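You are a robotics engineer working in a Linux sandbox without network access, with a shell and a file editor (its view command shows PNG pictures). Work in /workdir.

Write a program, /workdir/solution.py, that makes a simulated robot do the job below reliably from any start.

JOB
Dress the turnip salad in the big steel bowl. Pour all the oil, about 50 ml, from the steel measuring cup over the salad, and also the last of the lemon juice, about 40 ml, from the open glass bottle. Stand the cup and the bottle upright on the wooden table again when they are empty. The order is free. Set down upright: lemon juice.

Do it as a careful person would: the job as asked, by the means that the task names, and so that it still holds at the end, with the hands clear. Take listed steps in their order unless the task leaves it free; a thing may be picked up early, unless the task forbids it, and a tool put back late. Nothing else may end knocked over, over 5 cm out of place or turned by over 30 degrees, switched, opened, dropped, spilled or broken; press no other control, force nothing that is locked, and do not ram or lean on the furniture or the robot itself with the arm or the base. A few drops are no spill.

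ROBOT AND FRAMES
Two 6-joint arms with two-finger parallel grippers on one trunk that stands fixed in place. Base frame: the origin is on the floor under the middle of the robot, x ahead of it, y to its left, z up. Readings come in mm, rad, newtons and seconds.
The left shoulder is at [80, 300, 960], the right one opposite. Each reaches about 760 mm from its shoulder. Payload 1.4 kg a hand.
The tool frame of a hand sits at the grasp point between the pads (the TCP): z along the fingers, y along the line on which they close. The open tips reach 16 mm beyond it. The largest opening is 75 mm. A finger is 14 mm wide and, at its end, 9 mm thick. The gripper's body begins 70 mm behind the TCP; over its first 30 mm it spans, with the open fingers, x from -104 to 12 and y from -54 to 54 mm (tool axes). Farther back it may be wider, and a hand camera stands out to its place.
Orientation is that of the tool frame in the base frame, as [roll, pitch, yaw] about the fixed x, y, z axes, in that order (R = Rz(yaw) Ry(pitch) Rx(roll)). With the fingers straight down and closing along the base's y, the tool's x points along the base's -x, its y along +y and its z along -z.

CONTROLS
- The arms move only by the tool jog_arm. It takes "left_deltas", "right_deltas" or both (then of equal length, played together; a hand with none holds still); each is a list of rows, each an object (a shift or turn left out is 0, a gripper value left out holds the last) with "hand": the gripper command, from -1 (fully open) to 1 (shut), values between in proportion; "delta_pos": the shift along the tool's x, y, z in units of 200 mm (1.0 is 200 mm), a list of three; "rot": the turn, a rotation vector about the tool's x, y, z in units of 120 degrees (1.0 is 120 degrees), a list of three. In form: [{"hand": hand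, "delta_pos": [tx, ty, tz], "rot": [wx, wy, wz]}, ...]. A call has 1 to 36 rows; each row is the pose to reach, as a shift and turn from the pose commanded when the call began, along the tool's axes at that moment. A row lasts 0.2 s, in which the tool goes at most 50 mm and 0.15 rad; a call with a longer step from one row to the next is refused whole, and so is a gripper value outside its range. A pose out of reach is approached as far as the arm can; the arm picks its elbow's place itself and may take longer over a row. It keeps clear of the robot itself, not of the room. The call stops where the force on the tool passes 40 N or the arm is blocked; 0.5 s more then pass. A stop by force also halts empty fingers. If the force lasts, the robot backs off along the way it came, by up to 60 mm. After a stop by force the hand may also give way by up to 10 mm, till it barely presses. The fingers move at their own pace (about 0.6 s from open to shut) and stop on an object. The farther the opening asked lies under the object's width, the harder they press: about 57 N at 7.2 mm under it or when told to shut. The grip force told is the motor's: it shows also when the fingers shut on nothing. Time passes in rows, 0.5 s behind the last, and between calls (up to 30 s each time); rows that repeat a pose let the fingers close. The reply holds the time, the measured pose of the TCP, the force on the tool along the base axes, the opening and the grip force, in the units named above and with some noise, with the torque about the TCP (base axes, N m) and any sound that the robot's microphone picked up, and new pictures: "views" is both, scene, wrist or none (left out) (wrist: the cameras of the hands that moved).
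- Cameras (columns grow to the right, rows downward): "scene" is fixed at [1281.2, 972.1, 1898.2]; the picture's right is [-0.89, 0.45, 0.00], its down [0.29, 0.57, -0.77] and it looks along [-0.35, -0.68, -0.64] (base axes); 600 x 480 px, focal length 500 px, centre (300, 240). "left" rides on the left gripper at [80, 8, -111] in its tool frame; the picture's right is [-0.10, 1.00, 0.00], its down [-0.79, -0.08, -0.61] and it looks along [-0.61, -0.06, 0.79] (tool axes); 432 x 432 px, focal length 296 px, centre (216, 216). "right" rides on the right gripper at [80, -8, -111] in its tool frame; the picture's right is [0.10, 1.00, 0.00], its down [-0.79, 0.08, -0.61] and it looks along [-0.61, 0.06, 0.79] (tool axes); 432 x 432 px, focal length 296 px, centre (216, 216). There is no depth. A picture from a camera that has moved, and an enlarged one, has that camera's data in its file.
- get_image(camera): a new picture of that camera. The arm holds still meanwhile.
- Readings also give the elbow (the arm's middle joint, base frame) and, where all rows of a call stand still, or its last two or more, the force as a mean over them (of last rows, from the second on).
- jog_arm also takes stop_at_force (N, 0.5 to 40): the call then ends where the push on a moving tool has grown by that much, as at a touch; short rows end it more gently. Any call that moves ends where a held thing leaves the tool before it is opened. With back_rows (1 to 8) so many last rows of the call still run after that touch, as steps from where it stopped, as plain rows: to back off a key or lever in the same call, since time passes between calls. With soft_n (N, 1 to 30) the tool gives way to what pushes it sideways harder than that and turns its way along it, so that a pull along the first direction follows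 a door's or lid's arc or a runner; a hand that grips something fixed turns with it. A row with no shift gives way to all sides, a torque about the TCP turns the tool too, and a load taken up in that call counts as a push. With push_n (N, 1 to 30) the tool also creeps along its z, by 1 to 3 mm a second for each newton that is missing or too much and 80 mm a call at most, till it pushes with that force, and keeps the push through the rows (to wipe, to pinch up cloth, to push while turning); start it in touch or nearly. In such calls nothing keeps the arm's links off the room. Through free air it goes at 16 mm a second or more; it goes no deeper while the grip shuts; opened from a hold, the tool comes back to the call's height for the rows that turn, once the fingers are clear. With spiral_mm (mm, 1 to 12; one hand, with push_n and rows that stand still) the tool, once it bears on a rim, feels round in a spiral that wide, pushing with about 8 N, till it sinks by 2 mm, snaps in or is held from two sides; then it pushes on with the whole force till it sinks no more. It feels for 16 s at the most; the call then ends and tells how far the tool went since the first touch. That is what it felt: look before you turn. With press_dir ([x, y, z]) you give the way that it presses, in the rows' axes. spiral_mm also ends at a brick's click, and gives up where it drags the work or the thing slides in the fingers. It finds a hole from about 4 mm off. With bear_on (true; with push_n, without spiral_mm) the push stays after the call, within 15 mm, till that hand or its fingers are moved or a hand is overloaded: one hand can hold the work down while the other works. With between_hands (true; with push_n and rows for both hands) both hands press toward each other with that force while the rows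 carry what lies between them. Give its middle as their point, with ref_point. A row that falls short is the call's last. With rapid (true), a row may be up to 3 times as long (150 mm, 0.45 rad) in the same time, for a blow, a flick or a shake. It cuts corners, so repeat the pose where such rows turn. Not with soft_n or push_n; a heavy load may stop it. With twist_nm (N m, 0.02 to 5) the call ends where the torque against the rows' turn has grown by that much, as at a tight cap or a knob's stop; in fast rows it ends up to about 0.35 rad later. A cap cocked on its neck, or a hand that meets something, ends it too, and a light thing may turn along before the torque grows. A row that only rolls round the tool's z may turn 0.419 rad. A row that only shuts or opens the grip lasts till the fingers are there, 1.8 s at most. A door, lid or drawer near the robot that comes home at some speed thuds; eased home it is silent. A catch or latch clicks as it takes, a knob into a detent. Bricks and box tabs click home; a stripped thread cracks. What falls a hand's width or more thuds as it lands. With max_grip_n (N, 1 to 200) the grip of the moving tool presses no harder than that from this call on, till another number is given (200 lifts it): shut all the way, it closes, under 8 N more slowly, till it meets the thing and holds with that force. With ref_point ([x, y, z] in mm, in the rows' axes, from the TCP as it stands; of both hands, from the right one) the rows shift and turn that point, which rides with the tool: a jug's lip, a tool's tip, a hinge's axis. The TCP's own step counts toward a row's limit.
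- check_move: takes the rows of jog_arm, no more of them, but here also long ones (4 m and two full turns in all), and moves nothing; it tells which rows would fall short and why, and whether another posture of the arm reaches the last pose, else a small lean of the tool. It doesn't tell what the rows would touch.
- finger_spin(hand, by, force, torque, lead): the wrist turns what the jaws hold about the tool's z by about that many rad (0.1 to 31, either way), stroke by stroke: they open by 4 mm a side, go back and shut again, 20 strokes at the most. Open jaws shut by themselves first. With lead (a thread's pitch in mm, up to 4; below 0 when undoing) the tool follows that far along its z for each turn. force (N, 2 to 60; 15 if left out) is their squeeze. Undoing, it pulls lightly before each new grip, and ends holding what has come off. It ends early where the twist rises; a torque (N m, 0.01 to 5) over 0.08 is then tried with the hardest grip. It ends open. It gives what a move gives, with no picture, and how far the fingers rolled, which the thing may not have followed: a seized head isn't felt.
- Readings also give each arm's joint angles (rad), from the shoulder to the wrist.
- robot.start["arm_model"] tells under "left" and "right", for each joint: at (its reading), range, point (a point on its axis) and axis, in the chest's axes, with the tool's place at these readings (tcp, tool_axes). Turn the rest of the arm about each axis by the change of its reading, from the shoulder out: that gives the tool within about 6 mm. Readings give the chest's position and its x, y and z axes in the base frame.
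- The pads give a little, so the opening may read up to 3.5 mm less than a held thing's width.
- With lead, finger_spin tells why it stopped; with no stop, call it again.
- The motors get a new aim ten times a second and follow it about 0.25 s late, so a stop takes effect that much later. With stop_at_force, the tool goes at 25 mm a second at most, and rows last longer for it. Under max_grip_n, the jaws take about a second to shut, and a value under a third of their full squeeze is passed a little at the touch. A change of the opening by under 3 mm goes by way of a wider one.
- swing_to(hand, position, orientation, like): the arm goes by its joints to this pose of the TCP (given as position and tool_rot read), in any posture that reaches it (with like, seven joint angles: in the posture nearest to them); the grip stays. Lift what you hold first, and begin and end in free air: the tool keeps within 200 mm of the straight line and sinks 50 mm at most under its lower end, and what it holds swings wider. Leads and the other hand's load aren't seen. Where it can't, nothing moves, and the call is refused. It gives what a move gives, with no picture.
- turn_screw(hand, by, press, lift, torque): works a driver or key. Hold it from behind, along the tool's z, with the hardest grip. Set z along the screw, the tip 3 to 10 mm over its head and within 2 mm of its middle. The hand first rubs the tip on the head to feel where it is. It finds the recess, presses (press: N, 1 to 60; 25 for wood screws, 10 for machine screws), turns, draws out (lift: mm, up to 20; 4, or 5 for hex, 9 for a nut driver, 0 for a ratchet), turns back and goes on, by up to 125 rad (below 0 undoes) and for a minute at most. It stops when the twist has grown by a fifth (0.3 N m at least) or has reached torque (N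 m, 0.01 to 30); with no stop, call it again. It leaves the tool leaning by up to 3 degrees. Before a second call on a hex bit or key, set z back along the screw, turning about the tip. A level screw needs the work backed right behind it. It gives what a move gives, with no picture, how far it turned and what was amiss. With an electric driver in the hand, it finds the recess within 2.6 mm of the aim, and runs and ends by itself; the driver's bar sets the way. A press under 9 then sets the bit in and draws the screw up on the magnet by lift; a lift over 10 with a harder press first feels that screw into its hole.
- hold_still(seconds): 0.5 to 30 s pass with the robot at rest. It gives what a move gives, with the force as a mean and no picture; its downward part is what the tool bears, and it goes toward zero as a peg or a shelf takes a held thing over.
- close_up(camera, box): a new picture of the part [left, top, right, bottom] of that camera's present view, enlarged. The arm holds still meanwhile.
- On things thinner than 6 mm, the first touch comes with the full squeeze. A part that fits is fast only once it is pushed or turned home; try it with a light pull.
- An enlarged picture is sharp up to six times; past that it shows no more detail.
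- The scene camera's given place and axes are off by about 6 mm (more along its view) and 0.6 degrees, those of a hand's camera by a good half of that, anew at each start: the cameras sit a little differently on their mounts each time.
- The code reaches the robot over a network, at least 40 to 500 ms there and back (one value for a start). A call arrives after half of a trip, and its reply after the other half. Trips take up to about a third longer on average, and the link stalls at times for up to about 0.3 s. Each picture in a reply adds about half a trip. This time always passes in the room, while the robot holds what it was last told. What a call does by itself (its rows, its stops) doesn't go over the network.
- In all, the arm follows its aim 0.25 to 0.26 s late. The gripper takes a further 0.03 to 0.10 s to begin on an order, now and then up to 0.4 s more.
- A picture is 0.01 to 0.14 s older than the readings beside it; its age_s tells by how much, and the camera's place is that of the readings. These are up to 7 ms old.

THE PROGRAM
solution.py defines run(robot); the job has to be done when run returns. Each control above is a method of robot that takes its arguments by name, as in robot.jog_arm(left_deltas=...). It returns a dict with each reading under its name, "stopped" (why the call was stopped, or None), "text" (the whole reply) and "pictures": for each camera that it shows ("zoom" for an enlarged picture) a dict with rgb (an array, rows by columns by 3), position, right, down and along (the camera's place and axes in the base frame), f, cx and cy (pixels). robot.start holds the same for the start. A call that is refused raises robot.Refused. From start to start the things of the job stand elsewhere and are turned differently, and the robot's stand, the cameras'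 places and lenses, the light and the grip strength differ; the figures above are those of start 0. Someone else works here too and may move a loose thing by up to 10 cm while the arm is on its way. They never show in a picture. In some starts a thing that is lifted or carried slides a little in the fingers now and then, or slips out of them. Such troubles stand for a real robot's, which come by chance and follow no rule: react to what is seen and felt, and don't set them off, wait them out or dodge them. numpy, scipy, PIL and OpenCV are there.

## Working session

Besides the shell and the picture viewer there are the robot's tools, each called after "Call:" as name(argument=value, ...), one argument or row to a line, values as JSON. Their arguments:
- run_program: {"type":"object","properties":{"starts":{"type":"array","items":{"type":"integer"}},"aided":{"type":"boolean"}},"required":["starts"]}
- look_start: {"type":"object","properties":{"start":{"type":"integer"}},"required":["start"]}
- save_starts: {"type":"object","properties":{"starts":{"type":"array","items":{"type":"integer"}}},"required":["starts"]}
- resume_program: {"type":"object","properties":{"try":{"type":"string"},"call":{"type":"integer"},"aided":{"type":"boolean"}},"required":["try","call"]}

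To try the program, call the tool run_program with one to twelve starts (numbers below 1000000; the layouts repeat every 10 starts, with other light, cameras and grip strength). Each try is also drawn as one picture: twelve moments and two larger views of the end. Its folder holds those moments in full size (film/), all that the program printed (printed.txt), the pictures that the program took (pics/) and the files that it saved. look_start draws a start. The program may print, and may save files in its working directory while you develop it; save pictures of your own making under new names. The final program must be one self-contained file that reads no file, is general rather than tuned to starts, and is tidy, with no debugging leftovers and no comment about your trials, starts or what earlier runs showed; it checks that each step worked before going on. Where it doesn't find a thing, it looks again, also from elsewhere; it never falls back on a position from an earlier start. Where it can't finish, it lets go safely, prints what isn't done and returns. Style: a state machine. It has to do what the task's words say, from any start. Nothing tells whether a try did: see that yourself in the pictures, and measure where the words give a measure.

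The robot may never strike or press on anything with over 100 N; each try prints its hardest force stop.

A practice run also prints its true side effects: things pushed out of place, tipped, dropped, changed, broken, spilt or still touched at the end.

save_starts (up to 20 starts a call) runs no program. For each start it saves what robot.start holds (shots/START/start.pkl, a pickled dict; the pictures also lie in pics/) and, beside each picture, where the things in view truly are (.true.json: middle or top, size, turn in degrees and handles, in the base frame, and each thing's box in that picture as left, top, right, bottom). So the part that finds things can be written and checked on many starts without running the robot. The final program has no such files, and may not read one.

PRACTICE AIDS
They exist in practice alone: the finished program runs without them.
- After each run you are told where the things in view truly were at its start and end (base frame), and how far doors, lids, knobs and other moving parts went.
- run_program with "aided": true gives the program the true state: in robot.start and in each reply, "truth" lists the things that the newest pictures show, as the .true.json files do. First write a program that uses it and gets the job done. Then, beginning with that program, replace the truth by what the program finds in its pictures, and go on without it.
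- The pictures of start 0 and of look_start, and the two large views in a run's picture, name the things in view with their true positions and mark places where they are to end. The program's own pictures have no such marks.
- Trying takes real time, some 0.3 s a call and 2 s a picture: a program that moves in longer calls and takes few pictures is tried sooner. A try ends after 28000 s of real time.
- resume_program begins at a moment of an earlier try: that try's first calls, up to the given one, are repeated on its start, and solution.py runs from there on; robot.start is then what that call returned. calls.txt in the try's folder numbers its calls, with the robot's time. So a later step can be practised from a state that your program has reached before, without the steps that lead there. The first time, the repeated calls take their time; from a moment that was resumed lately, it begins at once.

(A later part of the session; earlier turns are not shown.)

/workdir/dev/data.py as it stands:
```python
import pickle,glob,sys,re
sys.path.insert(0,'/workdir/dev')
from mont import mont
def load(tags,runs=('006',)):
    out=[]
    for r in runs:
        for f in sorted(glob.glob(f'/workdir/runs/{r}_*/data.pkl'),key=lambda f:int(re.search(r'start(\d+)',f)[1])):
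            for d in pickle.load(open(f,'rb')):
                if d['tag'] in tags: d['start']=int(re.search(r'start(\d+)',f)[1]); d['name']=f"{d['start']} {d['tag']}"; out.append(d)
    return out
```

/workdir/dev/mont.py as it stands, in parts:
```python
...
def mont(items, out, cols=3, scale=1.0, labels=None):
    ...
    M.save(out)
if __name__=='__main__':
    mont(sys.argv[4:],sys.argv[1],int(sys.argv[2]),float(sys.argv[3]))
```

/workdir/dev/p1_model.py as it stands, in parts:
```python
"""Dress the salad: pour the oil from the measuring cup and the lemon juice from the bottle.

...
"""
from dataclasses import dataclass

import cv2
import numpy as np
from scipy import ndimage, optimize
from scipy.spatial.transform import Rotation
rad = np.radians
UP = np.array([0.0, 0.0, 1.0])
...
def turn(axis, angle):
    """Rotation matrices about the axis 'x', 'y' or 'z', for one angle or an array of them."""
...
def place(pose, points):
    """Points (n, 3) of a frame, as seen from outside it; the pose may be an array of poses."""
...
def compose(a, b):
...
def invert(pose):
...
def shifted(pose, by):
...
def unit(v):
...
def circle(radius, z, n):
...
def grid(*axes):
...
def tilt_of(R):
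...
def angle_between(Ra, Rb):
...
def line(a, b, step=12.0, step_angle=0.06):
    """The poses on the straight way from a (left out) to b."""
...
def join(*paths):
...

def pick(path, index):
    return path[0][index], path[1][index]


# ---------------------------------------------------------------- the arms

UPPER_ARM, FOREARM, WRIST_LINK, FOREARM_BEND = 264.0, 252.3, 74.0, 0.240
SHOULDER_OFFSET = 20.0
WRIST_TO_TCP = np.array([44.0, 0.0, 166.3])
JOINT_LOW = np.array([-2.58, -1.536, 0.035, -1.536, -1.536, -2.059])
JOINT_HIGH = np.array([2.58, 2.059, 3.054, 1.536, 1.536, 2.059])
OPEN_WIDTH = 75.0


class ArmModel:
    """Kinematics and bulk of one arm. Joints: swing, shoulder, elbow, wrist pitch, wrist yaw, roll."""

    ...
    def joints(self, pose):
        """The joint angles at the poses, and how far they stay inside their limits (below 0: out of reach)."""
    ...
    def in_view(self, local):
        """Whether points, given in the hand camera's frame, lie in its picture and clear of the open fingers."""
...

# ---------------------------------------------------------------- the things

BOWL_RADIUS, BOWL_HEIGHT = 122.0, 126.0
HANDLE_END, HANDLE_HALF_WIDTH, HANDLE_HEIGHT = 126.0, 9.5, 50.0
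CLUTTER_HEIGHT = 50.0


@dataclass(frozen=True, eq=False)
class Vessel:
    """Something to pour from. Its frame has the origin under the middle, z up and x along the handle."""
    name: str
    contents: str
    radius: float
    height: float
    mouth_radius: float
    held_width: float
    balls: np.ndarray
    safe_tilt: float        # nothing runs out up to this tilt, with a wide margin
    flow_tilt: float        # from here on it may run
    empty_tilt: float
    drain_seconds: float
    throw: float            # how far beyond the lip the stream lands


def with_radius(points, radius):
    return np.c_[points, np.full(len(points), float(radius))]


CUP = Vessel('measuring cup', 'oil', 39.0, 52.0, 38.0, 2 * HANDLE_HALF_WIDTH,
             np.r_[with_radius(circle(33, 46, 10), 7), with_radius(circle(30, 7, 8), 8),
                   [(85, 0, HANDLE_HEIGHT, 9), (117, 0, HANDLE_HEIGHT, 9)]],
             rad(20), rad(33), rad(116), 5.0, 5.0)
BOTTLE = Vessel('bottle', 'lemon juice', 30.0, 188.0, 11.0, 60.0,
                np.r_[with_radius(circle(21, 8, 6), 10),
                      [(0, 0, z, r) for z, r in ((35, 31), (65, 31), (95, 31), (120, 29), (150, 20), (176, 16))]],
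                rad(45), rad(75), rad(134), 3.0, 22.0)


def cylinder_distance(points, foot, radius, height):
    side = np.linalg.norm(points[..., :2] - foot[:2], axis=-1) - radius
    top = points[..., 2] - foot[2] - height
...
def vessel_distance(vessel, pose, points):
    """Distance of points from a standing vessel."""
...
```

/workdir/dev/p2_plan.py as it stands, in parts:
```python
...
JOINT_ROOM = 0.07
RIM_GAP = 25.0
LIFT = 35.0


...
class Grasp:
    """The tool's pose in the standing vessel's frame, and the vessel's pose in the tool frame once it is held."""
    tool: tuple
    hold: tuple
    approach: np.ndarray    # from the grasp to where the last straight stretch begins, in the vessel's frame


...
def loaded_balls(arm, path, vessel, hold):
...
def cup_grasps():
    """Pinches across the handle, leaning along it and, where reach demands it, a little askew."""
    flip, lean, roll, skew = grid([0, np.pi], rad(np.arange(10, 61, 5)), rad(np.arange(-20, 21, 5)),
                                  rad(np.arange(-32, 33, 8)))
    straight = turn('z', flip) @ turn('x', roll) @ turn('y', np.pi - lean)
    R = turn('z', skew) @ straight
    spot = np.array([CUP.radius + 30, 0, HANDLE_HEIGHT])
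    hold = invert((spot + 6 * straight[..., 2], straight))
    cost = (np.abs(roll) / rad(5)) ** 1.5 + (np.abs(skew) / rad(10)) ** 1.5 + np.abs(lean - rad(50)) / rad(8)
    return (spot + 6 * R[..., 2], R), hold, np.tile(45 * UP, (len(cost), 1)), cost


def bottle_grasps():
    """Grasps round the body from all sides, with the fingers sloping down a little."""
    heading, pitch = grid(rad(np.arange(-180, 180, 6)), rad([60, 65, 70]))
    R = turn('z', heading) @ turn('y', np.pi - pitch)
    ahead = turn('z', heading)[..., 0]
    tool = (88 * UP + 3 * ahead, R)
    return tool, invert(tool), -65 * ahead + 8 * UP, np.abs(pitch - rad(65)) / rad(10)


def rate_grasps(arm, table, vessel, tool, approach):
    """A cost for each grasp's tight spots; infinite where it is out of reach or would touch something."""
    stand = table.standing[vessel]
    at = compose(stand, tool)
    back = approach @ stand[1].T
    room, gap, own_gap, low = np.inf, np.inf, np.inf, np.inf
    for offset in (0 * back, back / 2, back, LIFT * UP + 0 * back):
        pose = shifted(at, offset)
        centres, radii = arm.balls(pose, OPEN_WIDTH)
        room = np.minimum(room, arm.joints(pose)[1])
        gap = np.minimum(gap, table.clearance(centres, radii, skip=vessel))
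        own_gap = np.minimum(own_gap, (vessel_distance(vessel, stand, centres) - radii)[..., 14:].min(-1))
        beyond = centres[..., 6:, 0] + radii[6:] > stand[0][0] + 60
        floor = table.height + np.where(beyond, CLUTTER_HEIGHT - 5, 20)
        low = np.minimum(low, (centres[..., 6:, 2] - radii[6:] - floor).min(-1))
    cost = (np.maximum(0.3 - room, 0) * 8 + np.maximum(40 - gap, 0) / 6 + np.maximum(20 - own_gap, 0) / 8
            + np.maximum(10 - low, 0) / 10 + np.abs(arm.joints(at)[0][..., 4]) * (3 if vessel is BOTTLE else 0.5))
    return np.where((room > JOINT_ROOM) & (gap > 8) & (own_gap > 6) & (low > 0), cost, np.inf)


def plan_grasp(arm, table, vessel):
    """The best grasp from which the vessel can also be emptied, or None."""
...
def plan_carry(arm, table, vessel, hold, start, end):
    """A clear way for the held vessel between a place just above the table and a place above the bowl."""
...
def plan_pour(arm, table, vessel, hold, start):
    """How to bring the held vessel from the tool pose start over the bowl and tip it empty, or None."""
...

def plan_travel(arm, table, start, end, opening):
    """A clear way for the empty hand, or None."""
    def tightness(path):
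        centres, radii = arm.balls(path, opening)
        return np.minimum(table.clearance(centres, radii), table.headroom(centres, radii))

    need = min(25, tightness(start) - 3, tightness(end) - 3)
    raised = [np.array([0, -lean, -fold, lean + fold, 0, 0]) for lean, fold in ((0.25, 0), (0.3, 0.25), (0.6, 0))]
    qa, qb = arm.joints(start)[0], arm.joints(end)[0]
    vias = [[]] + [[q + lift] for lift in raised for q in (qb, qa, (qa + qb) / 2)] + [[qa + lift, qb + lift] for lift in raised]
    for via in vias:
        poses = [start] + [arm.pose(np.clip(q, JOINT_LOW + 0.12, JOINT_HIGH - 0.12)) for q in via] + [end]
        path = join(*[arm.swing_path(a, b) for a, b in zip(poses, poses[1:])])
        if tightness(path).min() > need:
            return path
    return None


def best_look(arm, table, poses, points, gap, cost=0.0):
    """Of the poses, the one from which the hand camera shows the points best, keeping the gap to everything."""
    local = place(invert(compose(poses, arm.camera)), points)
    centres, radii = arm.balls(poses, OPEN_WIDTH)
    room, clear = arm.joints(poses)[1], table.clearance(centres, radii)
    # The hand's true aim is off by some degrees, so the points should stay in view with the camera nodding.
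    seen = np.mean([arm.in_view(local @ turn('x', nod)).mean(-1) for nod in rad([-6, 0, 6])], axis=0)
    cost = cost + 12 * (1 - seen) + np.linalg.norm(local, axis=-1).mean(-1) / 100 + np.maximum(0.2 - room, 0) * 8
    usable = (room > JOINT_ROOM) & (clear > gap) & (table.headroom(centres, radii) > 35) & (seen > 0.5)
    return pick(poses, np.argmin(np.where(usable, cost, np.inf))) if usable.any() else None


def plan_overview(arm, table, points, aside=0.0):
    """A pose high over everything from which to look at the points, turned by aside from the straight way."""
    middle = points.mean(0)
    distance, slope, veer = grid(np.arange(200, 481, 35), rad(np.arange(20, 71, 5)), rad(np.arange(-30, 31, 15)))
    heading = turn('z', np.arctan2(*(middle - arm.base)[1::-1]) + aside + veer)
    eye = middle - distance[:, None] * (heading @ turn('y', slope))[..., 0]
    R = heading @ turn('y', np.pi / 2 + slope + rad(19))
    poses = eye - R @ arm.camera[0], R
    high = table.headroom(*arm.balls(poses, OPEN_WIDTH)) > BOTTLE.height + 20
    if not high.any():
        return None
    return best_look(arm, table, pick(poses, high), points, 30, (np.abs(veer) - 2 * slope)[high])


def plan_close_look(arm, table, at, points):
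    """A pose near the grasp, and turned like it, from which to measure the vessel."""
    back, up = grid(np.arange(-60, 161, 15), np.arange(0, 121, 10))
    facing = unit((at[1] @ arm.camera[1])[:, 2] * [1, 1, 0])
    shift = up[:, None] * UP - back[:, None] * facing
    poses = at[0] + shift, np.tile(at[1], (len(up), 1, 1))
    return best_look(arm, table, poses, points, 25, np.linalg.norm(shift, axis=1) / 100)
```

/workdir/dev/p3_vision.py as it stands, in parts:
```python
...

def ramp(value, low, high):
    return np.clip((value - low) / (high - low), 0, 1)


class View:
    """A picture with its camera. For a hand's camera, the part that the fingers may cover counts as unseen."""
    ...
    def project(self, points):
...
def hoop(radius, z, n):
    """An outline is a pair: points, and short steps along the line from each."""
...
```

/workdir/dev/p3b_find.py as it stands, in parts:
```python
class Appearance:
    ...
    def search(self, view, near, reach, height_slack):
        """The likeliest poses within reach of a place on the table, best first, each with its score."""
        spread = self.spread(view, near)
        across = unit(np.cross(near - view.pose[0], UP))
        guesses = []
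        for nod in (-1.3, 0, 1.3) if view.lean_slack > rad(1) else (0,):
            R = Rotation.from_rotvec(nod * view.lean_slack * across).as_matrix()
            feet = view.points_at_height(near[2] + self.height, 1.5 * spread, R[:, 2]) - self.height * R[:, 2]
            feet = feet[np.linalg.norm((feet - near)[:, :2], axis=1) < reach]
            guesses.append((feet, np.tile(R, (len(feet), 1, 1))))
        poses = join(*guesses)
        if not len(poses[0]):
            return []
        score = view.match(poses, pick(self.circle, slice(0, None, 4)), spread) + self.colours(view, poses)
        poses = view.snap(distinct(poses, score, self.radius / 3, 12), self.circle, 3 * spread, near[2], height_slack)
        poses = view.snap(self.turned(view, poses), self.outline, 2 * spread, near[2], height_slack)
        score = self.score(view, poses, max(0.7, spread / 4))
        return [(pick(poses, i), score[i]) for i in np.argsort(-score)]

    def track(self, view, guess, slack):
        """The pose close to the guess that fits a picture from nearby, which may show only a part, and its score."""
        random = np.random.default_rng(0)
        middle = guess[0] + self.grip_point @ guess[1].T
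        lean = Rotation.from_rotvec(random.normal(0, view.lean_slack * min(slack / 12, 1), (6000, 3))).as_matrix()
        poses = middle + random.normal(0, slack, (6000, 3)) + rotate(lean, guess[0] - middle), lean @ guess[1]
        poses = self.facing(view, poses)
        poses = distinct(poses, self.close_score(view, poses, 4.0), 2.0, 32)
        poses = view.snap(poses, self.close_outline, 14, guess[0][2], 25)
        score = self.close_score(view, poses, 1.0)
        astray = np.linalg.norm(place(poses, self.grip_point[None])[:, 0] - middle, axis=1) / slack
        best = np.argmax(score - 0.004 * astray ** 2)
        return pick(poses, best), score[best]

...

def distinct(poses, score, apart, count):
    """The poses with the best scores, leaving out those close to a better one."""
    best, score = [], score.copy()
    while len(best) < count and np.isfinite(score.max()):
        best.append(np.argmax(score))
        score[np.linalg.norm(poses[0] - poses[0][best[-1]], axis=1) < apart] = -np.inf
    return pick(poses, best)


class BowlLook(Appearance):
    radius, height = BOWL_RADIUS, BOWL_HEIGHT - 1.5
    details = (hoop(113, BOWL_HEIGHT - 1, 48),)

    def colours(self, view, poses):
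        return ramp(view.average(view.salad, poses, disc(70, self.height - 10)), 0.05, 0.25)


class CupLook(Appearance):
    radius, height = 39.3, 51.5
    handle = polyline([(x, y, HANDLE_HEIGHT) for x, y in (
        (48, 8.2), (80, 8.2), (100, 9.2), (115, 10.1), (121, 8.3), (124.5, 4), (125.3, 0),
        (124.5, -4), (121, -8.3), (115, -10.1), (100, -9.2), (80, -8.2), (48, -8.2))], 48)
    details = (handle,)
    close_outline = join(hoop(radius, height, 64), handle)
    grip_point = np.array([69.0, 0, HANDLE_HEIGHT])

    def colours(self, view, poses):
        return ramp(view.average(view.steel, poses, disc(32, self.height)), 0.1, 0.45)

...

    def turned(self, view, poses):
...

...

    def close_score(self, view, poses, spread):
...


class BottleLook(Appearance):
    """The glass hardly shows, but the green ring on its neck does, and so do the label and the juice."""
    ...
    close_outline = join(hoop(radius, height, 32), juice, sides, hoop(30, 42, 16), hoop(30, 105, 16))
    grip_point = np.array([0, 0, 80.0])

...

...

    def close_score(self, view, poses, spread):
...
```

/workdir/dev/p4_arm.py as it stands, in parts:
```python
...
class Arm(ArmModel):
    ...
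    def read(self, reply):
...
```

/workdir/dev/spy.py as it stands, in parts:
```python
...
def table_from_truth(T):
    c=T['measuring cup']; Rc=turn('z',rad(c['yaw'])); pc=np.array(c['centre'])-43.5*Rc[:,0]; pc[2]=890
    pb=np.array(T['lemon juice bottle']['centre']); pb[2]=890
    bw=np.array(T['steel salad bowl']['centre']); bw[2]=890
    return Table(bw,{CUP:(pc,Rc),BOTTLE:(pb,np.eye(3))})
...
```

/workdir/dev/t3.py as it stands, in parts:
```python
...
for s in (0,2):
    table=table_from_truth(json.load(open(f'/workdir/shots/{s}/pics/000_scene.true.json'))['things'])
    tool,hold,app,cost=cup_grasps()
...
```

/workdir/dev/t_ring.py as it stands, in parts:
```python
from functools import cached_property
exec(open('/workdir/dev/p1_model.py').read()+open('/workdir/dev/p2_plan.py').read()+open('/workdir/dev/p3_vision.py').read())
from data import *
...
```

```bash
cd /workdir
cat runs/005_start9/printed.txt | cut -c1-220; sed -n 1,12p runs/005_start9/calls.txt | cut -c1-200; ls runs/005_start9 runs/005_start9/pics | head -30
```

```text
moved? [0. 0. 0.]
11 at t 15.7 lag [ 1.1 -0.4  5. ] w 54.8 F [-0.6, -0.6, 1.1] tilt read 0 true 0 true-read [-0.6  0.6  0.7] {'yaw': -38.0}
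14 shut t 17.8 lag [ 0.9 -0.3  4.8] w 17.1 F [-0.2, -0.1, 0.6] tilt read 0 true 0 true-read [0.7 0.6 0.9] {'yaw': -39.0}
16 lift t 19.7 lag [-2.3 -0.1 -6.4] w 17.1 F [-3.3, -0.4, -1.5] tilt read 2 true 2 true-read [0.3 1.3 0.5] {'yaw': -39.0}
18 carried t 25.6 lag [-1.7  2.3 -4.3] w 17.1 F [-9.8, 6.2, -8.8] tilt read 15 true 14 true-read [ 3.2  5.  -4.5] {'yaw': -63.0}
bowl moved? [0. 0. 0.]
20 tip t 28.8 lag [  2.6   1.4 -21.8] w 17.1 F [5.1, -1.8, -0.2] tilt read 42 true 42 true-read [  2.    3.4 -10.2] {'yaw': -88.0}
22 tip t 30.9 lag [  3.    0.3 -21.9] w 17.1 F [6.4, -4.0, 1.1] tilt read 58 true 57 true-read [  2.5   2.3 -12.2] {'yaw': -99.0}
24 tip t 33.3 lag [  3.4   1.4 -14.9] w 16.7 F [5.3, -3.4, 0.0] tilt read 78 true 79 true-read [  2.5  -7.2 -12.2] {'yaw': -111.0}
26 tip t 35.6 lag [ 2.6  1.3 -2.3] w 16.2 F [0.6, -0.4, 0.7] tilt read 100 true 99 true-read [  3.4  -9.3 -13.2] {'yaw': -114.0}
28 tip t 37.8 lag [ 1.8 -0.  -7.1] w 16.2 F [-2.8, 1.9, 0.7] tilt read 116 true 114 true-read [  4.2 -12.  -13.9] {'yaw': -111.0}
30 drained t 37.8 lag [ 1.8 -0.  -7.1] w 16.2 F [-2.8, 1.9, 0.7] tilt read 116 true 114 true-read [  4.2 -12.  -13.9] {'yaw': -111.0}
32 back t 48.1 lag [  0.5  -2.3 -14.2] w 16.2 F [5.6, -3.8, 1.2] tilt read 14 true 18 true-read [ 8.3 -8.7 -5. ] {'yaw': -65.0}
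34 over t 52.9 lag [-0.8  1.2  5.7] w 16.2 F [0.0, -0.4, 1.9] tilt read 0 true 8 true-read [12.4 -6.  -3.1] {'yaw': -41.0}
36 down t 55.1 lag [ 3.6 -1.  13.8] w 16.1 F [1.3, -0.1, 3.9] tilt read 1 true 3 true-read [ 9.6 -5.5 -0.5] {'yaw': -40.0}
38 open t 57.0 lag [ 1.8 -0.7 10.1] w 55.4 F [-0.2, -0.5, 2.2] tilt read 1 true 0 true-read [11.5 -6.8  0.1] {'yaw': -42.0}
41 away t 58.8 lag [-1.3 -0.8 -3.2] w 55.4 F [-4.0, -0.4, -1.8] tilt read 1 true 0 true-read [ 15.1  -6.8 -32.2] {'yaw': -42.0}
moved? [0. 0. 0.]
53 at t 74.2 lag [1.9 1.1 6.7] w 75.1 F [1.0, 0.3, 1.3] tilt read 0 true 0 true-read [ 0.2 -0.3  1. ] {'yaw': -38.0}
56 shut t 76.1 lag [1.7 1.3 6.5] w 58.2 F [0.4, -0.2, 0.5] tilt read 0 true 0 true-read [ 0.4 -0.5  1.2] {'yaw': -38.0}
58 lift t 78.0 lag [ -7.2  -0.9 -26.1] w 58.2 F [0.0, -0.1, -4.5] tilt read 5 true 5 true-read [-0.2 -0.4 -0.4] {'yaw': -38.0}
60 carried t 82.5 lag [ -2.5  -2.6 -20.7] w 57.7 F [0.3, 0.5, -3.7] tilt read 5 true 5 true-read [-0.5 -0.7  0.6] {'yaw': -38.0}
bowl moved? [0. 0. 0.]
62 tip t 87.6 lag [ -3.7  -4.6 -14.5] w 57.4 F [-8.5, -4.1, -7.6] tilt read 75 true 70 true-read [ 2.2 -0.4 -8. ] {'yaw': -39.0}
64 tip t 90.0 lag [ -1.8  -3.8 -13.8] w 57.4 F [-11.3, -4.3, -5.9] tilt read 96 true 91 true-read [  4.    0.1 -10.4] {'yaw': -154.0}
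66 tip t 91.8 lag [ -1.3  -2.  -13. ] w 57.4 F [-6.4, -2.5, -4.6] tilt read 105 true 100 true-read [  2.7   0.2 -11. ] {'yaw': 170.0}
68 tip t 93.7 lag [ -0.1  -1.6 -11. ] w 57.1 F [-5.6, -1.6, -3.4] tilt read 116 true 111 true-read [  2.9   1.5 -11.6] {'yaw': 161.0}
70 tip t 95.9 lag [  1.1   0.2 -11.5] w 57.1 F [3.6, 0.9, -1.0] tilt read 131 true 124 true-read [  2.5   3.5 -12.3] {'yaw': 156.0}
72 drained t 95.9 lag [  1.1   0.2 -11.5] w 57.1 F [3.6, 0.9, -1.0] tilt read 131 true 124 true-read [  2.5   2.5 -12.3] {'yaw': 156.0}
74 back t 105.3 lag [ -2.8  -1.3 -16.5] w 57.1 F [1.3, 1.1, -2.3] tilt read 4 true 5 true-read [-0.2 -0.9 -7.6] {'yaw': -36.0}
76 over t 109.0 lag [-2.2 -0.1  2.5] w 57.1 F [-1.1, 0.6, 3.8] tilt read 2 true 3 true-read [  1.2   0.9 -13.9] {'yaw': -34.0}
78 down t 111.2 lag [ 6.5  2.  26.8] w 57.1 F [-2.2, -0.1, 6.5] tilt read 3 true 7 true-read [  1.9   0.9 -12.9] {'yaw': -35.0}
80 open t 113.0 lag [ 4.9  1.5 12.2] w 75.3 F [0.8, 0.8, 2.7] tilt read 1 true 0 true-read [16.3  3.3 -0.5] {'yaw': -34.0}
83 away t 115.1 lag [2.5 0.7 1.3] w 75.3 F [2.9, 1.4, -0.3] tilt read 1 true 0 true-read [81.1 17.6  2.4] {'yaw': -34.0}
1 3.0 s jog_arm
2 6.0 s jog_arm
3 6.1 s get_image
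4 10.1 s jog_arm
5 11.3 s jog_arm
6 11.4 s get_image
7 13.2 s jog_arm
8 14.5 s jog_arm
9 15.7 s jog_arm
10 15.8 s close_up
11 15.9 s get_image
12 17.8 s jog_arm
runs/005_start9:
calls.txt
film
film.png
log.pkl
pics
printed.txt
solution.py

runs/005_start9/pics:
000_left.json
000_left.png
000_right.json
000_right.png
000_scene.json
000_scene.png
004_scene.json
004_scene.png
008_left.json
008_left.png
012_zoom.json
012_zoom.png
013_left.json
013_left.png
016_zoom.json
016_zoom.png
017_left.json
017_left.png
019_zoom.json
019_zoom.png
```

```bash
cd /workdir/dev; python - <<'EOF'
import pickle,glob
from mont import mont
log=pickle.load(open(glob.glob('/workdir/runs/005*/log.pkl')[0],'rb'))
ims=[];lab=[]
for i,l in enumerate(log):
    for k,p in l[2].get('pictures',{}).items():
        if k in('left','right') and i: ims.append(p['rgb']); lab.append(f'{i} {k}')
mont(ims,'/workdir/v/a.png',4,0.9,lab)
EOF
```

```text
(no output)
```

View /workdir/v/a.png

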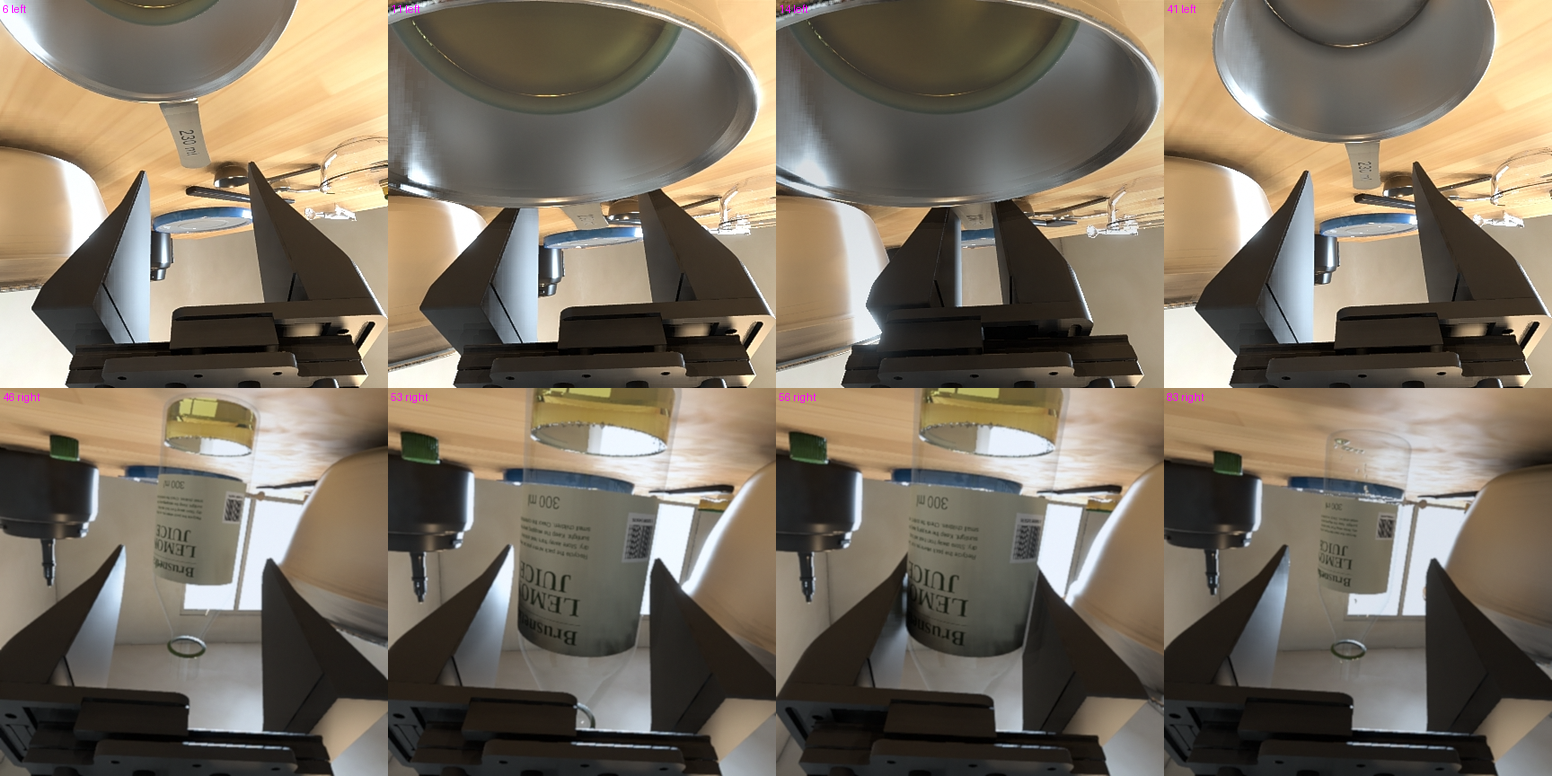

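```bash
cd /workdir/dev; mkdir -p old; cp p*.py old/; python - <<'EOF'
s=open('p1_model.py').read()
s=s.replace("from dataclasses import dataclass\n","from dataclasses import dataclass\nfrom enum import Enum, auto\nfrom functools import cached_property\n").replace("from scipy import ndimage, optimize","from scipy import ndimage")
s=s.replace('''def pick(path, index):
    return path[0][index], path[1][index]
''','''def pick(path, index):
    return path[0][index], path[1][index]


def backward(path):
    return pick(path, slice(None, None, -1))


def lean_of(R):
    """The least rotation that takes the vertical to the frame's z."""
    return Rotation.from_rotvec(tilt_of(R) * unit(np.cross(UP, R[:, 2]))).as_matrix()


def ramp(value, low, high):
    return np.clip((value - low) / (high - low), 0, 1)
''')
a=s.index("# ---------------------------------------------------------------- the things")
s=s[:a]+'''# ---------------------------------------------------------------- the things

HANDLE_END, HANDLE_HALF_WIDTH, HANDLE_HEIGHT = 126.0, 9.5, 50.0
CLUTTER_HEIGHT = 50.0
USUAL_TABLE_HEIGHT = 890.0


@dataclass(frozen=True, eq=False)
class Thing:
    """A thing's frame has the origin under its middle, z up and x along its handle."""
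    name: str
    radius: float
    height: float


@dataclass(frozen=True, eq=False)
class Vessel(Thing):
    contents: str
    mouth_radius: float
    grip_point: np.ndarray
    held_width: float       # the gripper's opening while it is held
    balls: np.ndarray       # (x, y, z, radius) of balls that fill it
    safe_tilt: float        # nothing runs out up to this tilt, with a wide margin
    flow_tilt: float        # from here on it may run
    empty_tilt: float
    drain_seconds: float
    throw: float            # how far beyond the lip the stream lands


def with_radius(points, radius):
    return np.c_[points, np.full(len(points), float(radius))]


BOWL = Thing('salad bowl', 122.0, 126.0)
CUP = Vessel('measuring cup', 39.0, 52.0, contents='oil', mouth_radius=38.0,
             grip_point=np.array([69.0, 0, HANDLE_HEIGHT]), held_width=17.0,
             balls=np.r_[with_radius(circle(33, 46, 10), 7), with_radius(circle(30, 7, 8), 8),
                         [(85, 0, HANDLE_HEIGHT, 9), (117, 0, HANDLE_HEIGHT, 9)]],
             safe_tilt=rad(20), flow_tilt=rad(33), empty_tilt=rad(116), drain_seconds=6.0, throw=5.0)
BOTTLE = Vessel('bottle', 30.0, 188.0, contents='lemon juice', mouth_radius=11.0,
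                grip_point=np.array([0, 0, 82.0]), held_width=58.0,
                balls=np.r_[with_radius(circle(21, 8, 6), 10),
                            [(0, 0, z, r) for z, r in ((35, 31), (65, 31), (95, 31), (120, 29), (150, 20), (176, 16))]],
                safe_tilt=rad(45), flow_tilt=rad(75), empty_tilt=rad(134), drain_seconds=4.0, throw=22.0)


def cylinder_distance(points, radius, height):
    side = np.linalg.norm(points[..., :2], axis=-1) - radius
    top = points[..., 2] - height
    return np.hypot(np.maximum(side, 0), np.maximum(top, 0)) + np.minimum(np.maximum(side, top), 0)


def gaps_to(thing, pose, centres, radii):
    """The gaps between balls and a standing thing."""
    local = (centres - pose[0]) @ pose[1]
    if thing is BOWL:
        width = np.interp(local[..., 2] + radii, [0, 50, 100], [88, 108, BOWL.radius])
        return cylinder_distance(local, width, BOWL.height) - radii
    if thing is BOTTLE:
        return np.minimum(cylinder_distance(local, BOTTLE.radius, 130), cylinder_distance(local, 17, BOTTLE.height)) - radii
    handle = np.clip(local, [0, -HANDLE_HALF_WIDTH, HANDLE_HEIGHT], [HANDLE_END, HANDLE_HALF_WIDTH, HANDLE_HEIGHT])
    return np.minimum(cylinder_distance(local, CUP.radius, CUP.height), np.linalg.norm(local - handle, axis=-1)) - radii


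@dataclass
class Table:
    """The table's height, and the poses of the things known to stand on it."""
    height: float
    standing: dict

    @property
    def bowl(self):
        return self.standing[BOWL][0]

    def clearance(self, centres, radii, skip=None):
        """The least gap between the balls and a standing thing."""
        gap = np.full(centres.shape[:-2], 1000.0)
        for thing, pose in self.standing.items():
            if thing is not skip:
                gap = np.minimum(gap, gaps_to(thing, pose, centres, radii).min(-1))
        return gap

    def headroom(self, centres, radii):
        return (centres[..., 2] - radii - self.height).min(-1)
'''
open('p1_model.py','w').write(s)

s=open('p2_plan.py').read()
s=s.replace("BOWL_RADIUS","BOWL.radius").replace("BOWL_HEIGHT","BOWL.height").replace("RIM_GAP = 25.0","RIM_GAP = 32.0")
s=s.replace("(vessel_distance(vessel, stand, centres) - radii)[..., 14:]","gaps_to(vessel, stand, centres, radii)[..., 14:]")
s=s.replace("    spot = np.array([CUP.radius + 30, 0, HANDLE_HEIGHT])\n","    spot = CUP.grip_point\n").replace("tool = (88 * UP + 3 * ahead, R)","tool = (BOTTLE.grip_point + 3 * ahead, R)")
s=s.replace('''    return tool, invert(tool), -65 * ahead + 8 * UP, np.abs(pitch - rad(65)) / rad(10)''','''    approach = np.stack([up * UP - back * ahead for back, up in ((115, 32), (80, 10), (50, 0))], 1)
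    return tool, invert(tool), approach, np.abs(pitch - rad(65)) / rad(10)''')
s=s.replace("np.tile(45 * UP, (len(cost), 1))","np.tile(45 * UP, (len(cost), 1, 1))")
s=s.replace("    approach: np.ndarray    # from the grasp to where the last straight stretch begins, in the vessel's frame","    approach: np.ndarray    # shifts from the grasp to the places from which the hand looks on its way in")
s=s.replace('''    back = approach @ stand[1].T
''','''    near = approach[:, -1]
''').replace("for offset in (0 * back, back / 2, back, LIFT * UP + 0 * back):","for offset in (0 * near, near / 2, LIFT * UP + 0 * near, *np.swapaxes(approach, 0, 1)):")
s=s.replace("def plan_travel(arm, table, start, end, opening):\n    \"\"\"A clear way for the empty hand, or None.\"\"\"","def plan_travel(arm, table, start, end, above=0.0):\n    \"\"\"A clear way for the open hand that keeps so far above the table, or None.\"\"\"")
s=s.replace("arm.balls(path, opening)\n        return np.minimum(table.clearance(centres, radii), table.headroom(centres, radii))","arm.balls(path, OPEN_WIDTH)\n        return np.minimum(table.clearance(centres, radii), table.headroom(centres, radii) - above)")
a=s.index("def best_look")
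s=s[:a]+'''def plan_overview(arm, table, points, aside=0.0):
    """A pose high over everything from which the hand's camera shows the points, or None.
    It looks from the side of the shoulder, turned by aside."""
    middle = points.mean(0)
    distance, slope, veer = grid(np.arange(200, 481, 35), rad(np.arange(20, 71, 5)), rad(np.arange(-30, 31, 15)))
    heading = turn('z', np.arctan2(*(middle - arm.base)[1::-1]) + aside + veer)
    eye = middle - distance[:, None] * (heading @ turn('y', slope))[..., 0]
    R = heading @ turn('y', np.pi / 2 + slope + rad(19))
    poses = eye - R @ arm.camera[0], R
    local = place(invert(compose(poses, arm.camera)), points)
    centres, radii = arm.balls(poses, OPEN_WIDTH)
    room = arm.joints(poses)[1]
    # The hand's true aim is off by some degrees, so the points should stay in view with the camera nodding.
    seen = np.mean([arm.in_view(local @ turn('x', nod)).mean(-1) for nod in rad([-6, 0, 6])], axis=0)
    cost = 12 * (1 - seen) + distance / 100 + np.maximum(0.2 - room, 0) * 8 + np.abs(veer) - 3 * slope
    usable = (room > JOINT_ROOM) & (table.headroom(centres, radii) > OVERVIEW_HEIGHT + 25) & (seen > 0.5)
    return pick(poses, np.argmin(np.where(usable, cost, np.inf))) if usable.any() else None


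def plan_return(arm, table, vessel, hold, home, start):
    """The tool's pose for standing the vessel on a free place at or beside its old one, and the way to just
    above there; or None."""
    aside = np.array([0, np.sign(home[0][1] - table.bowl[1]), 0])
    for distance in (0, 25, 50, 75, 100):
        spot = shifted(home, distance * aside)
        if table.clearance(*arm.balls(spot, OPEN_WIDTH), skip=vessel) < 2:
            continue
        if table.clearance(*loaded_balls(arm, spot, vessel, hold), skip=vessel) < 5:
            continue
        above = shifted(spot, LIFT * UP)
        path = plan_carry(arm, table, vessel, hold, above, start)
        if path is not None:
            return spot, join(backward(path), line(pick(path, 0), above))
    return None
'''
s=s.replace("LIFT = 35.0\n","LIFT = 40.0\nOVERVIEW_HEIGHT = BOTTLE.height + 15\n")
open('p2_plan.py','w').write(s)

s=open('p3_vision.py').read()
s=s.replace('''def ramp(value, low, high):
    return np.clip((value - low) / (high - low), 0, 1)


''','')
open('p3_vision.py','w').write(s)

s=open('p3b_find.py').read()
s=s.replace("BOWL_RADIUS","BOWL.radius").replace("BOWL_HEIGHT","BOWL.height")
s=s.replace("grip_point = np.array([69.0, 0, HANDLE_HEIGHT])","grip_point = CUP.grip_point\n    enough, enough_close = 0.6, 0.72").replace("grip_point = np.array([0, 0, 80.0])","grip_point = BOTTLE.grip_point\n    enough, enough_close = 0.55, 0.42")
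s=s.replace("    details = (hoop(113, BOWL.height - 1, 48),)\n","    details = (hoop(113, BOWL.height - 1, 48),)\n    enough = 0.5\n")
s=s.replace('''        return [(pick(poses, i), score[i]) for i in np.argsort(-score)]''','''        return [(pick(poses, i), score[i]) for i in best_apart(poses[0], score, 2 * self.radius, 4)]''')
s=s.replace("distinct(poses, score, self.radius / 3, 12)","pick(poses, best_apart(poses[0], score, self.radius / 3, 12))").replace("poses = distinct(poses, self.close_score(view, poses, 4.0), 2.0, 32)","poses = pick(poses, best_apart(poses[0], self.close_score(view, poses, 4.0), 2.0, 32))")
a=s.index("def distinct"); b=s.index("class BowlLook")
s=s[:a]+'''def best_apart(points, score, apart, count):
    """The indices of the points with the best scores, leaving out those close to a better one."""
    best, score = [], score.astype(float)
    while len(best) < count and np.isfinite(score.max()):
        best.append(np.argmax(score))
        score[np.linalg.norm(points - points[best[-1]], axis=1) < apart] = -np.inf
    return best


'''+s[b:]
s+='''

LOOKS = {BOWL: BowlLook(), CUP: CupLook(), BOTTLE: BottleLook()}


@dataclass
class Sighting:
    view: View
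    apparent: tuple         # the pose that fits the picture; it leans as much as the camera's aim is off
    stand: tuple            # the same, set level


def levelled(arm, thing, apparent):
    """Where a thing stands that the hand's camera shows leaning: the hand's true aim is off by that lean."""
    back = lean_of(apparent[1]).T
    tool = arm.measured[0]
    return tool + back @ (apparent[0] - tool), back @ apparent[1] if thing is CUP else np.eye(3)


class Eyes:
    """The cameras: a hand's where an arm is named, else the scene camera."""

    def __init__(self, robot):
        self.robot = robot
        self.scene_shift = np.zeros(3)

    def whole(self, arm):
        return View(self.robot.get_image(camera=arm.side)['pictures'][arm.side], arm)

    def enlarged(self, whole, arm, points):
        pixels = whole.project(points)
        half = np.clip((np.ptp(pixels, axis=0) / whole.size).max() / 2, 1 / 12, 0.48) * whole.size
        middle = np.clip((pixels.min(0) + pixels.max(0)) / 2, half, whole.size - half)
        box = np.r_[middle - half, middle + half].round().astype(int).tolist()
        picture = self.robot.close_up(camera=arm.side if arm else 'scene', box=box)['pictures']['zoom']
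        return View(picture, arm, 0.0 if arm else self.scene_shift)

    def find(self, thing, places, reach, arm=None, height_slack=15.0):
        """A sighting of the thing within reach of one of the places on the table, or None."""
        look = LOOKS[thing]
        whole = self.whole(arm) if arm else View(self.robot.start['pictures']['scene'], shift=self.scene_shift)
        guesses = []
        for near in places:
            view = whole if arm else self.enlarged(whole, arm, near + circle(reach + look.radius, look.height, 12))
            guesses += look.search(view, near, reach, height_slack)
        for guess, score in sorted(guesses, key=lambda found: -found[1])[:3]:
            if score < 0.1:
                break
            view = self.enlarged(whole, arm, place(guess, look.surroundings))
            middle = guess[0] + look.height * guess[1][:, 2]
            for pose, score in look.search(view, np.r_[middle[:2], places[0][2]], 90, height_slack)[:1]:
                if score > look.enough and tilt_of(pose[1]) < rad(12):
                    return Sighting(view, pose, levelled(arm, thing, pose) if arm else self.upright(thing, pose))
        return None

    @staticmethod
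    def upright(thing, pose):
        middle = pose[0] + LOOKS[thing].height * pose[1][:, 2]
        return middle - LOOKS[thing].height * UP, lean_of(pose[1]).T @ pose[1] if thing is CUP else np.eye(3)
'''
s=s.replace("    enough = 0.5\n","    surroundings = circle(160, height, 12)\n    enough = 0.5\n")
s=s.replace("    enough, enough_close = 0.6, 0.72","    surroundings = circle(150, height, 12)\n    enough, enough_close = 0.6, 0.72").replace("    enough, enough_close = 0.55, 0.42","    surroundings = np.r_[circle(45, 0, 6), circle(45, 190, 6)]\n    enough, enough_close = 0.55, 0.42")
open('p3b_find.py','w').write(s)
EOF
cat > t_plan.py <<'EOF'
import sys,json,time
from functools import cached_property
exec(open('/workdir/dev/p1_model.py').read()+open('/workdir/dev/p2_plan.py').read())
np.set_printoptions(precision=0,suppress=True,linewidth=200)
def table_from_truth(th):
    T={t['name']:t for t in th}
    c=T['measuring cup']; Rc=turn('z',rad(c['yaw'])); pc=np.array(c['centre'])-43.5*Rc[:,0]; pc[2]=890
    pb=np.array(T['lemon juice bottle']['centre']); pb[2]=890
    bw=np.array(T['steel salad bowl']['centre']); bw[2]=890
    return Table(890.,{BOWL:(bw,np.eye(3)),CUP:(pc,Rc),BOTTLE:(pb,np.eye(3))})
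def layout(s): return table_from_truth(json.load(open(f'/workdir/shots/{s}/pics/000_scene.true.json'))['things'])
def report(table,v,arm,tag=''):
    t=time.time(); g=plan_grasp(arm,table,v)
    if g is None: print(tag,v.name,'NO GRASP',table.standing[v][0],np.degrees(np.arctan2(table.standing[v][1][1,0],table.standing[v][1][0,0])).round(),table.bowl); return False
    at=compose(table.standing[v],g.tool); p=plan_pour(arm,table,v,g.hold,shifted(at,LIFT*UP))
    q=arm.joints(p.tip)[0]; W=lambda q:np.degrees(np.r_[q[1:4].sum(),q[4:]])
    o=compose(p.tip,g.hold); tl=np.degrees(tilt_of(o[1])); lipz=place(o,circle(v.mouth_radius,v.height,24))[...,2].min(-1)-1016
    print(tag,v.name[:6],'grasp',W(arm.joints(at)[0]),'eps',np.degrees(at[1][2,1]).round(),'skew',np.degrees(angle_between(g.tool[1],g.hold[1].T)).round(),'gap',table.clearance(*arm.balls(at,75),skip=v).round(),'own',gaps_to(v,table.standing[v],*arm.balls(at,75))[14:].min().round(),'room %.2f'%arm.joints(at)[1],'| pour',W(q[0]),W(q[-1]),'tilt',tl[[0,-1]],'lip',lipz[tl>np.degrees(v.flow_tilt)][::9],'room %.2f %.2f'%(arm.joints(p.carry)[1].min(),arm.joints(p.tip)[1].min()),len(p.carry[0]),'%.1fs'%(time.time()-t))
    return True
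if __name__=='__main__':
    for v,side in ((CUP,'left'),(BOTTLE,'right')):
        for s in range(10):
            report(layout(s),v,ArmModel(side),s)
EOF
python t_plan.py
```

```text
0 measur grasp [130.  12.  23.] eps 10.0 skew 0.0 gap 98.0 own 8.0 room 0.33 | pour [120.  10.  20.] [45. 20. 90.] tilt [ 10. 119.] lip [ 75.  63.  51.  82. 147. 188.] room 0.10 0.09 35 0.7s
1 measur grasp [150. -42. -49.] eps 0.0 skew 0.0 gap 173.0 own 7.0 room 0.49 | pour [135. -20. -20.] [ 68.  20. 100.] tilt [  2. 117.] lip [73. 60. 46. 59.] room 0.24 0.24 37 1.1s
2 measur grasp [176. -50. -85.] eps 0.0 skew 24.0 gap 49.0 own 39.0 room 0.40 | pour [142. -40. -40.] [ 60. -60. -90.] tilt [  3. 119.] lip [72. 60. 63. 68. 91.] room 0.29 0.32 32 1.1s
3 measur grasp [168.  49.  75.] eps 0.0 skew 0.0 gap 108.0 own 7.0 room 0.58 | pour [120.  10.  10.] [ 67.  40. 100.] tilt [ 11. 120.] lip [73. 63. 51. 44. 77.] room 0.17 0.11 33 0.7s
4 measur grasp [170. -49. -77.] eps 0.0 skew 8.0 gap 113.0 own 37.0 room 0.49 | pour [150. -40. -50.] [  68.  -70. -100.] tilt [  2. 119.] lip [72. 61. 53. 58. 81.] room 0.28 0.28 42 0.8s
5 measur grasp [167.  49.  74.] eps 0.0 skew 0.0 gap 142.0 own 7.0 room 0.47 | pour [128.  20.  20.] [ 68.  20. 100.] tilt [  7. 117.] lip [73. 62. 51. 45. 71.] room 0.33 0.30 37 1.2s
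6 measur grasp [145.  38.  41.] eps 0.0 skew 0.0 gap 152.0 own 7.0 room 0.71 | pour [120.   0.   0.] [ 68.  20. 100.] tilt [ 10. 117.] lip [73. 62. 50. 44. 78.] room 0.22 0.18 38 0.8s
7 measur grasp [154. -44. -55.] eps 0.0 skew 8.0 gap 44.0 own 10.0 room 0.43 | pour [120. -10.   0.] [ 68.  20. 100.] tilt [ 11. 117.] lip [73. 63. 52. 43. 72.] room 0.20 0.19 23 0.9s
8 measur grasp [175.  50.  83.] eps 0.0 skew 8.0 gap 158.0 own 8.0 room 0.50 | pour [128.  30.  20.] [ 68.  20. 100.] tilt [  8. 117.] lip [72. 61. 50. 47. 76.] room 0.09 0.24 38 0.9s
9 measur grasp [136.  27.  26.] eps 0.0 skew 0.0 gap 65.0 own 7.0 room 0.82 | pour [135.  10.  10.] [  68.  -20. -100.] tilt [  4. 117.] lip [ 74.  61.  48.  53. 106.] room 0.25 0.25 30 1.1s
0 bottle grasp [115.  -0.  -0.] eps 0.0 skew 0.0 gap 140.0 own 6.0 room 1.11 | pour [120.  40.  20.] [142. -70. 110.] tilt [  3. 135.] lip [87. 58. 47.] room 0.75 0.14 35 0.5s
1 bottle grasp [115.   1.   0.] eps 0.0 skew 0.0 gap 40.0 own 6.0 room 1.07 | pour [128.  40.  20.] [142. -70. 110.] tilt [  6. 135.] lip [86. 57. 46.] room 0.69 0.14 27 0.3s
2 bottle NO GRASP [ 525. -233.  890.] 0.0 [618. -22. 890.]
3 bottle grasp [115.   1.   1.] eps 0.0 skew 0.0 gap 155.0 own 6.0 room 0.89 | pour [128.  50.  30.] [150. -70. 110.] tilt [  2. 136.] lip [84. 52. 41.] room 0.66 0.14 36 0.4s
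4 bottle grasp [119. -28. -14.] eps 0.0 skew 0.0 gap 14.0 own 6.0 room 1.05 | pour [120.  20.  10.] [157. -70. 100.] tilt [  3. 135.] lip [88. 56. 44.] room 0.46 0.31 33 0.4s
5 bottle grasp [119. -30. -15.] eps 0.0 skew 0.0 gap 26.0 own 6.0 room 1.02 | pour [120. -30. -20.] [ 157.   70. -100.] tilt [  4. 135.] lip [84. 54. 42.] room 0.71 0.28 25 0.4s
6 bottle grasp [115.  -2.  -1.] eps 0.0 skew 0.0 gap 88.0 own 6.0 room 0.68 | pour [120.  40.  20.] [142. -70. 110.] tilt [  3. 135.] lip [87. 58. 47.] room 0.72 0.14 26 0.4s
7 bottle grasp [122. -50. -26.] eps 0.0 skew 0.0 gap 41.0 own 14.0 room 0.66 | pour [112. -30. -10.] [ 135.   70. -110.] tilt [  2. 137.] lip [88. 60. 48.] room 0.66 0.14 22 0.5s
8 bottle grasp [115.  -3.  -1.] eps 0.0 skew 0.0 gap 60.0 own 6.0 room 0.94 | pour [128.  40.  20.] [150. -70. 110.] tilt [  6. 136.] lip [88. 54. 43.] room 0.69 0.14 27 0.5s
9 bottle grasp [143. -58. -48.] eps 0.0 skew 0.0 gap 45.0 own 6.0 room 0.53 | pour [120. -40. -20.] [ 142.   70. -110.] tilt [  3. 135.] lip [87. 58. 47.] room 0.45 0.14 25 0.3s
```

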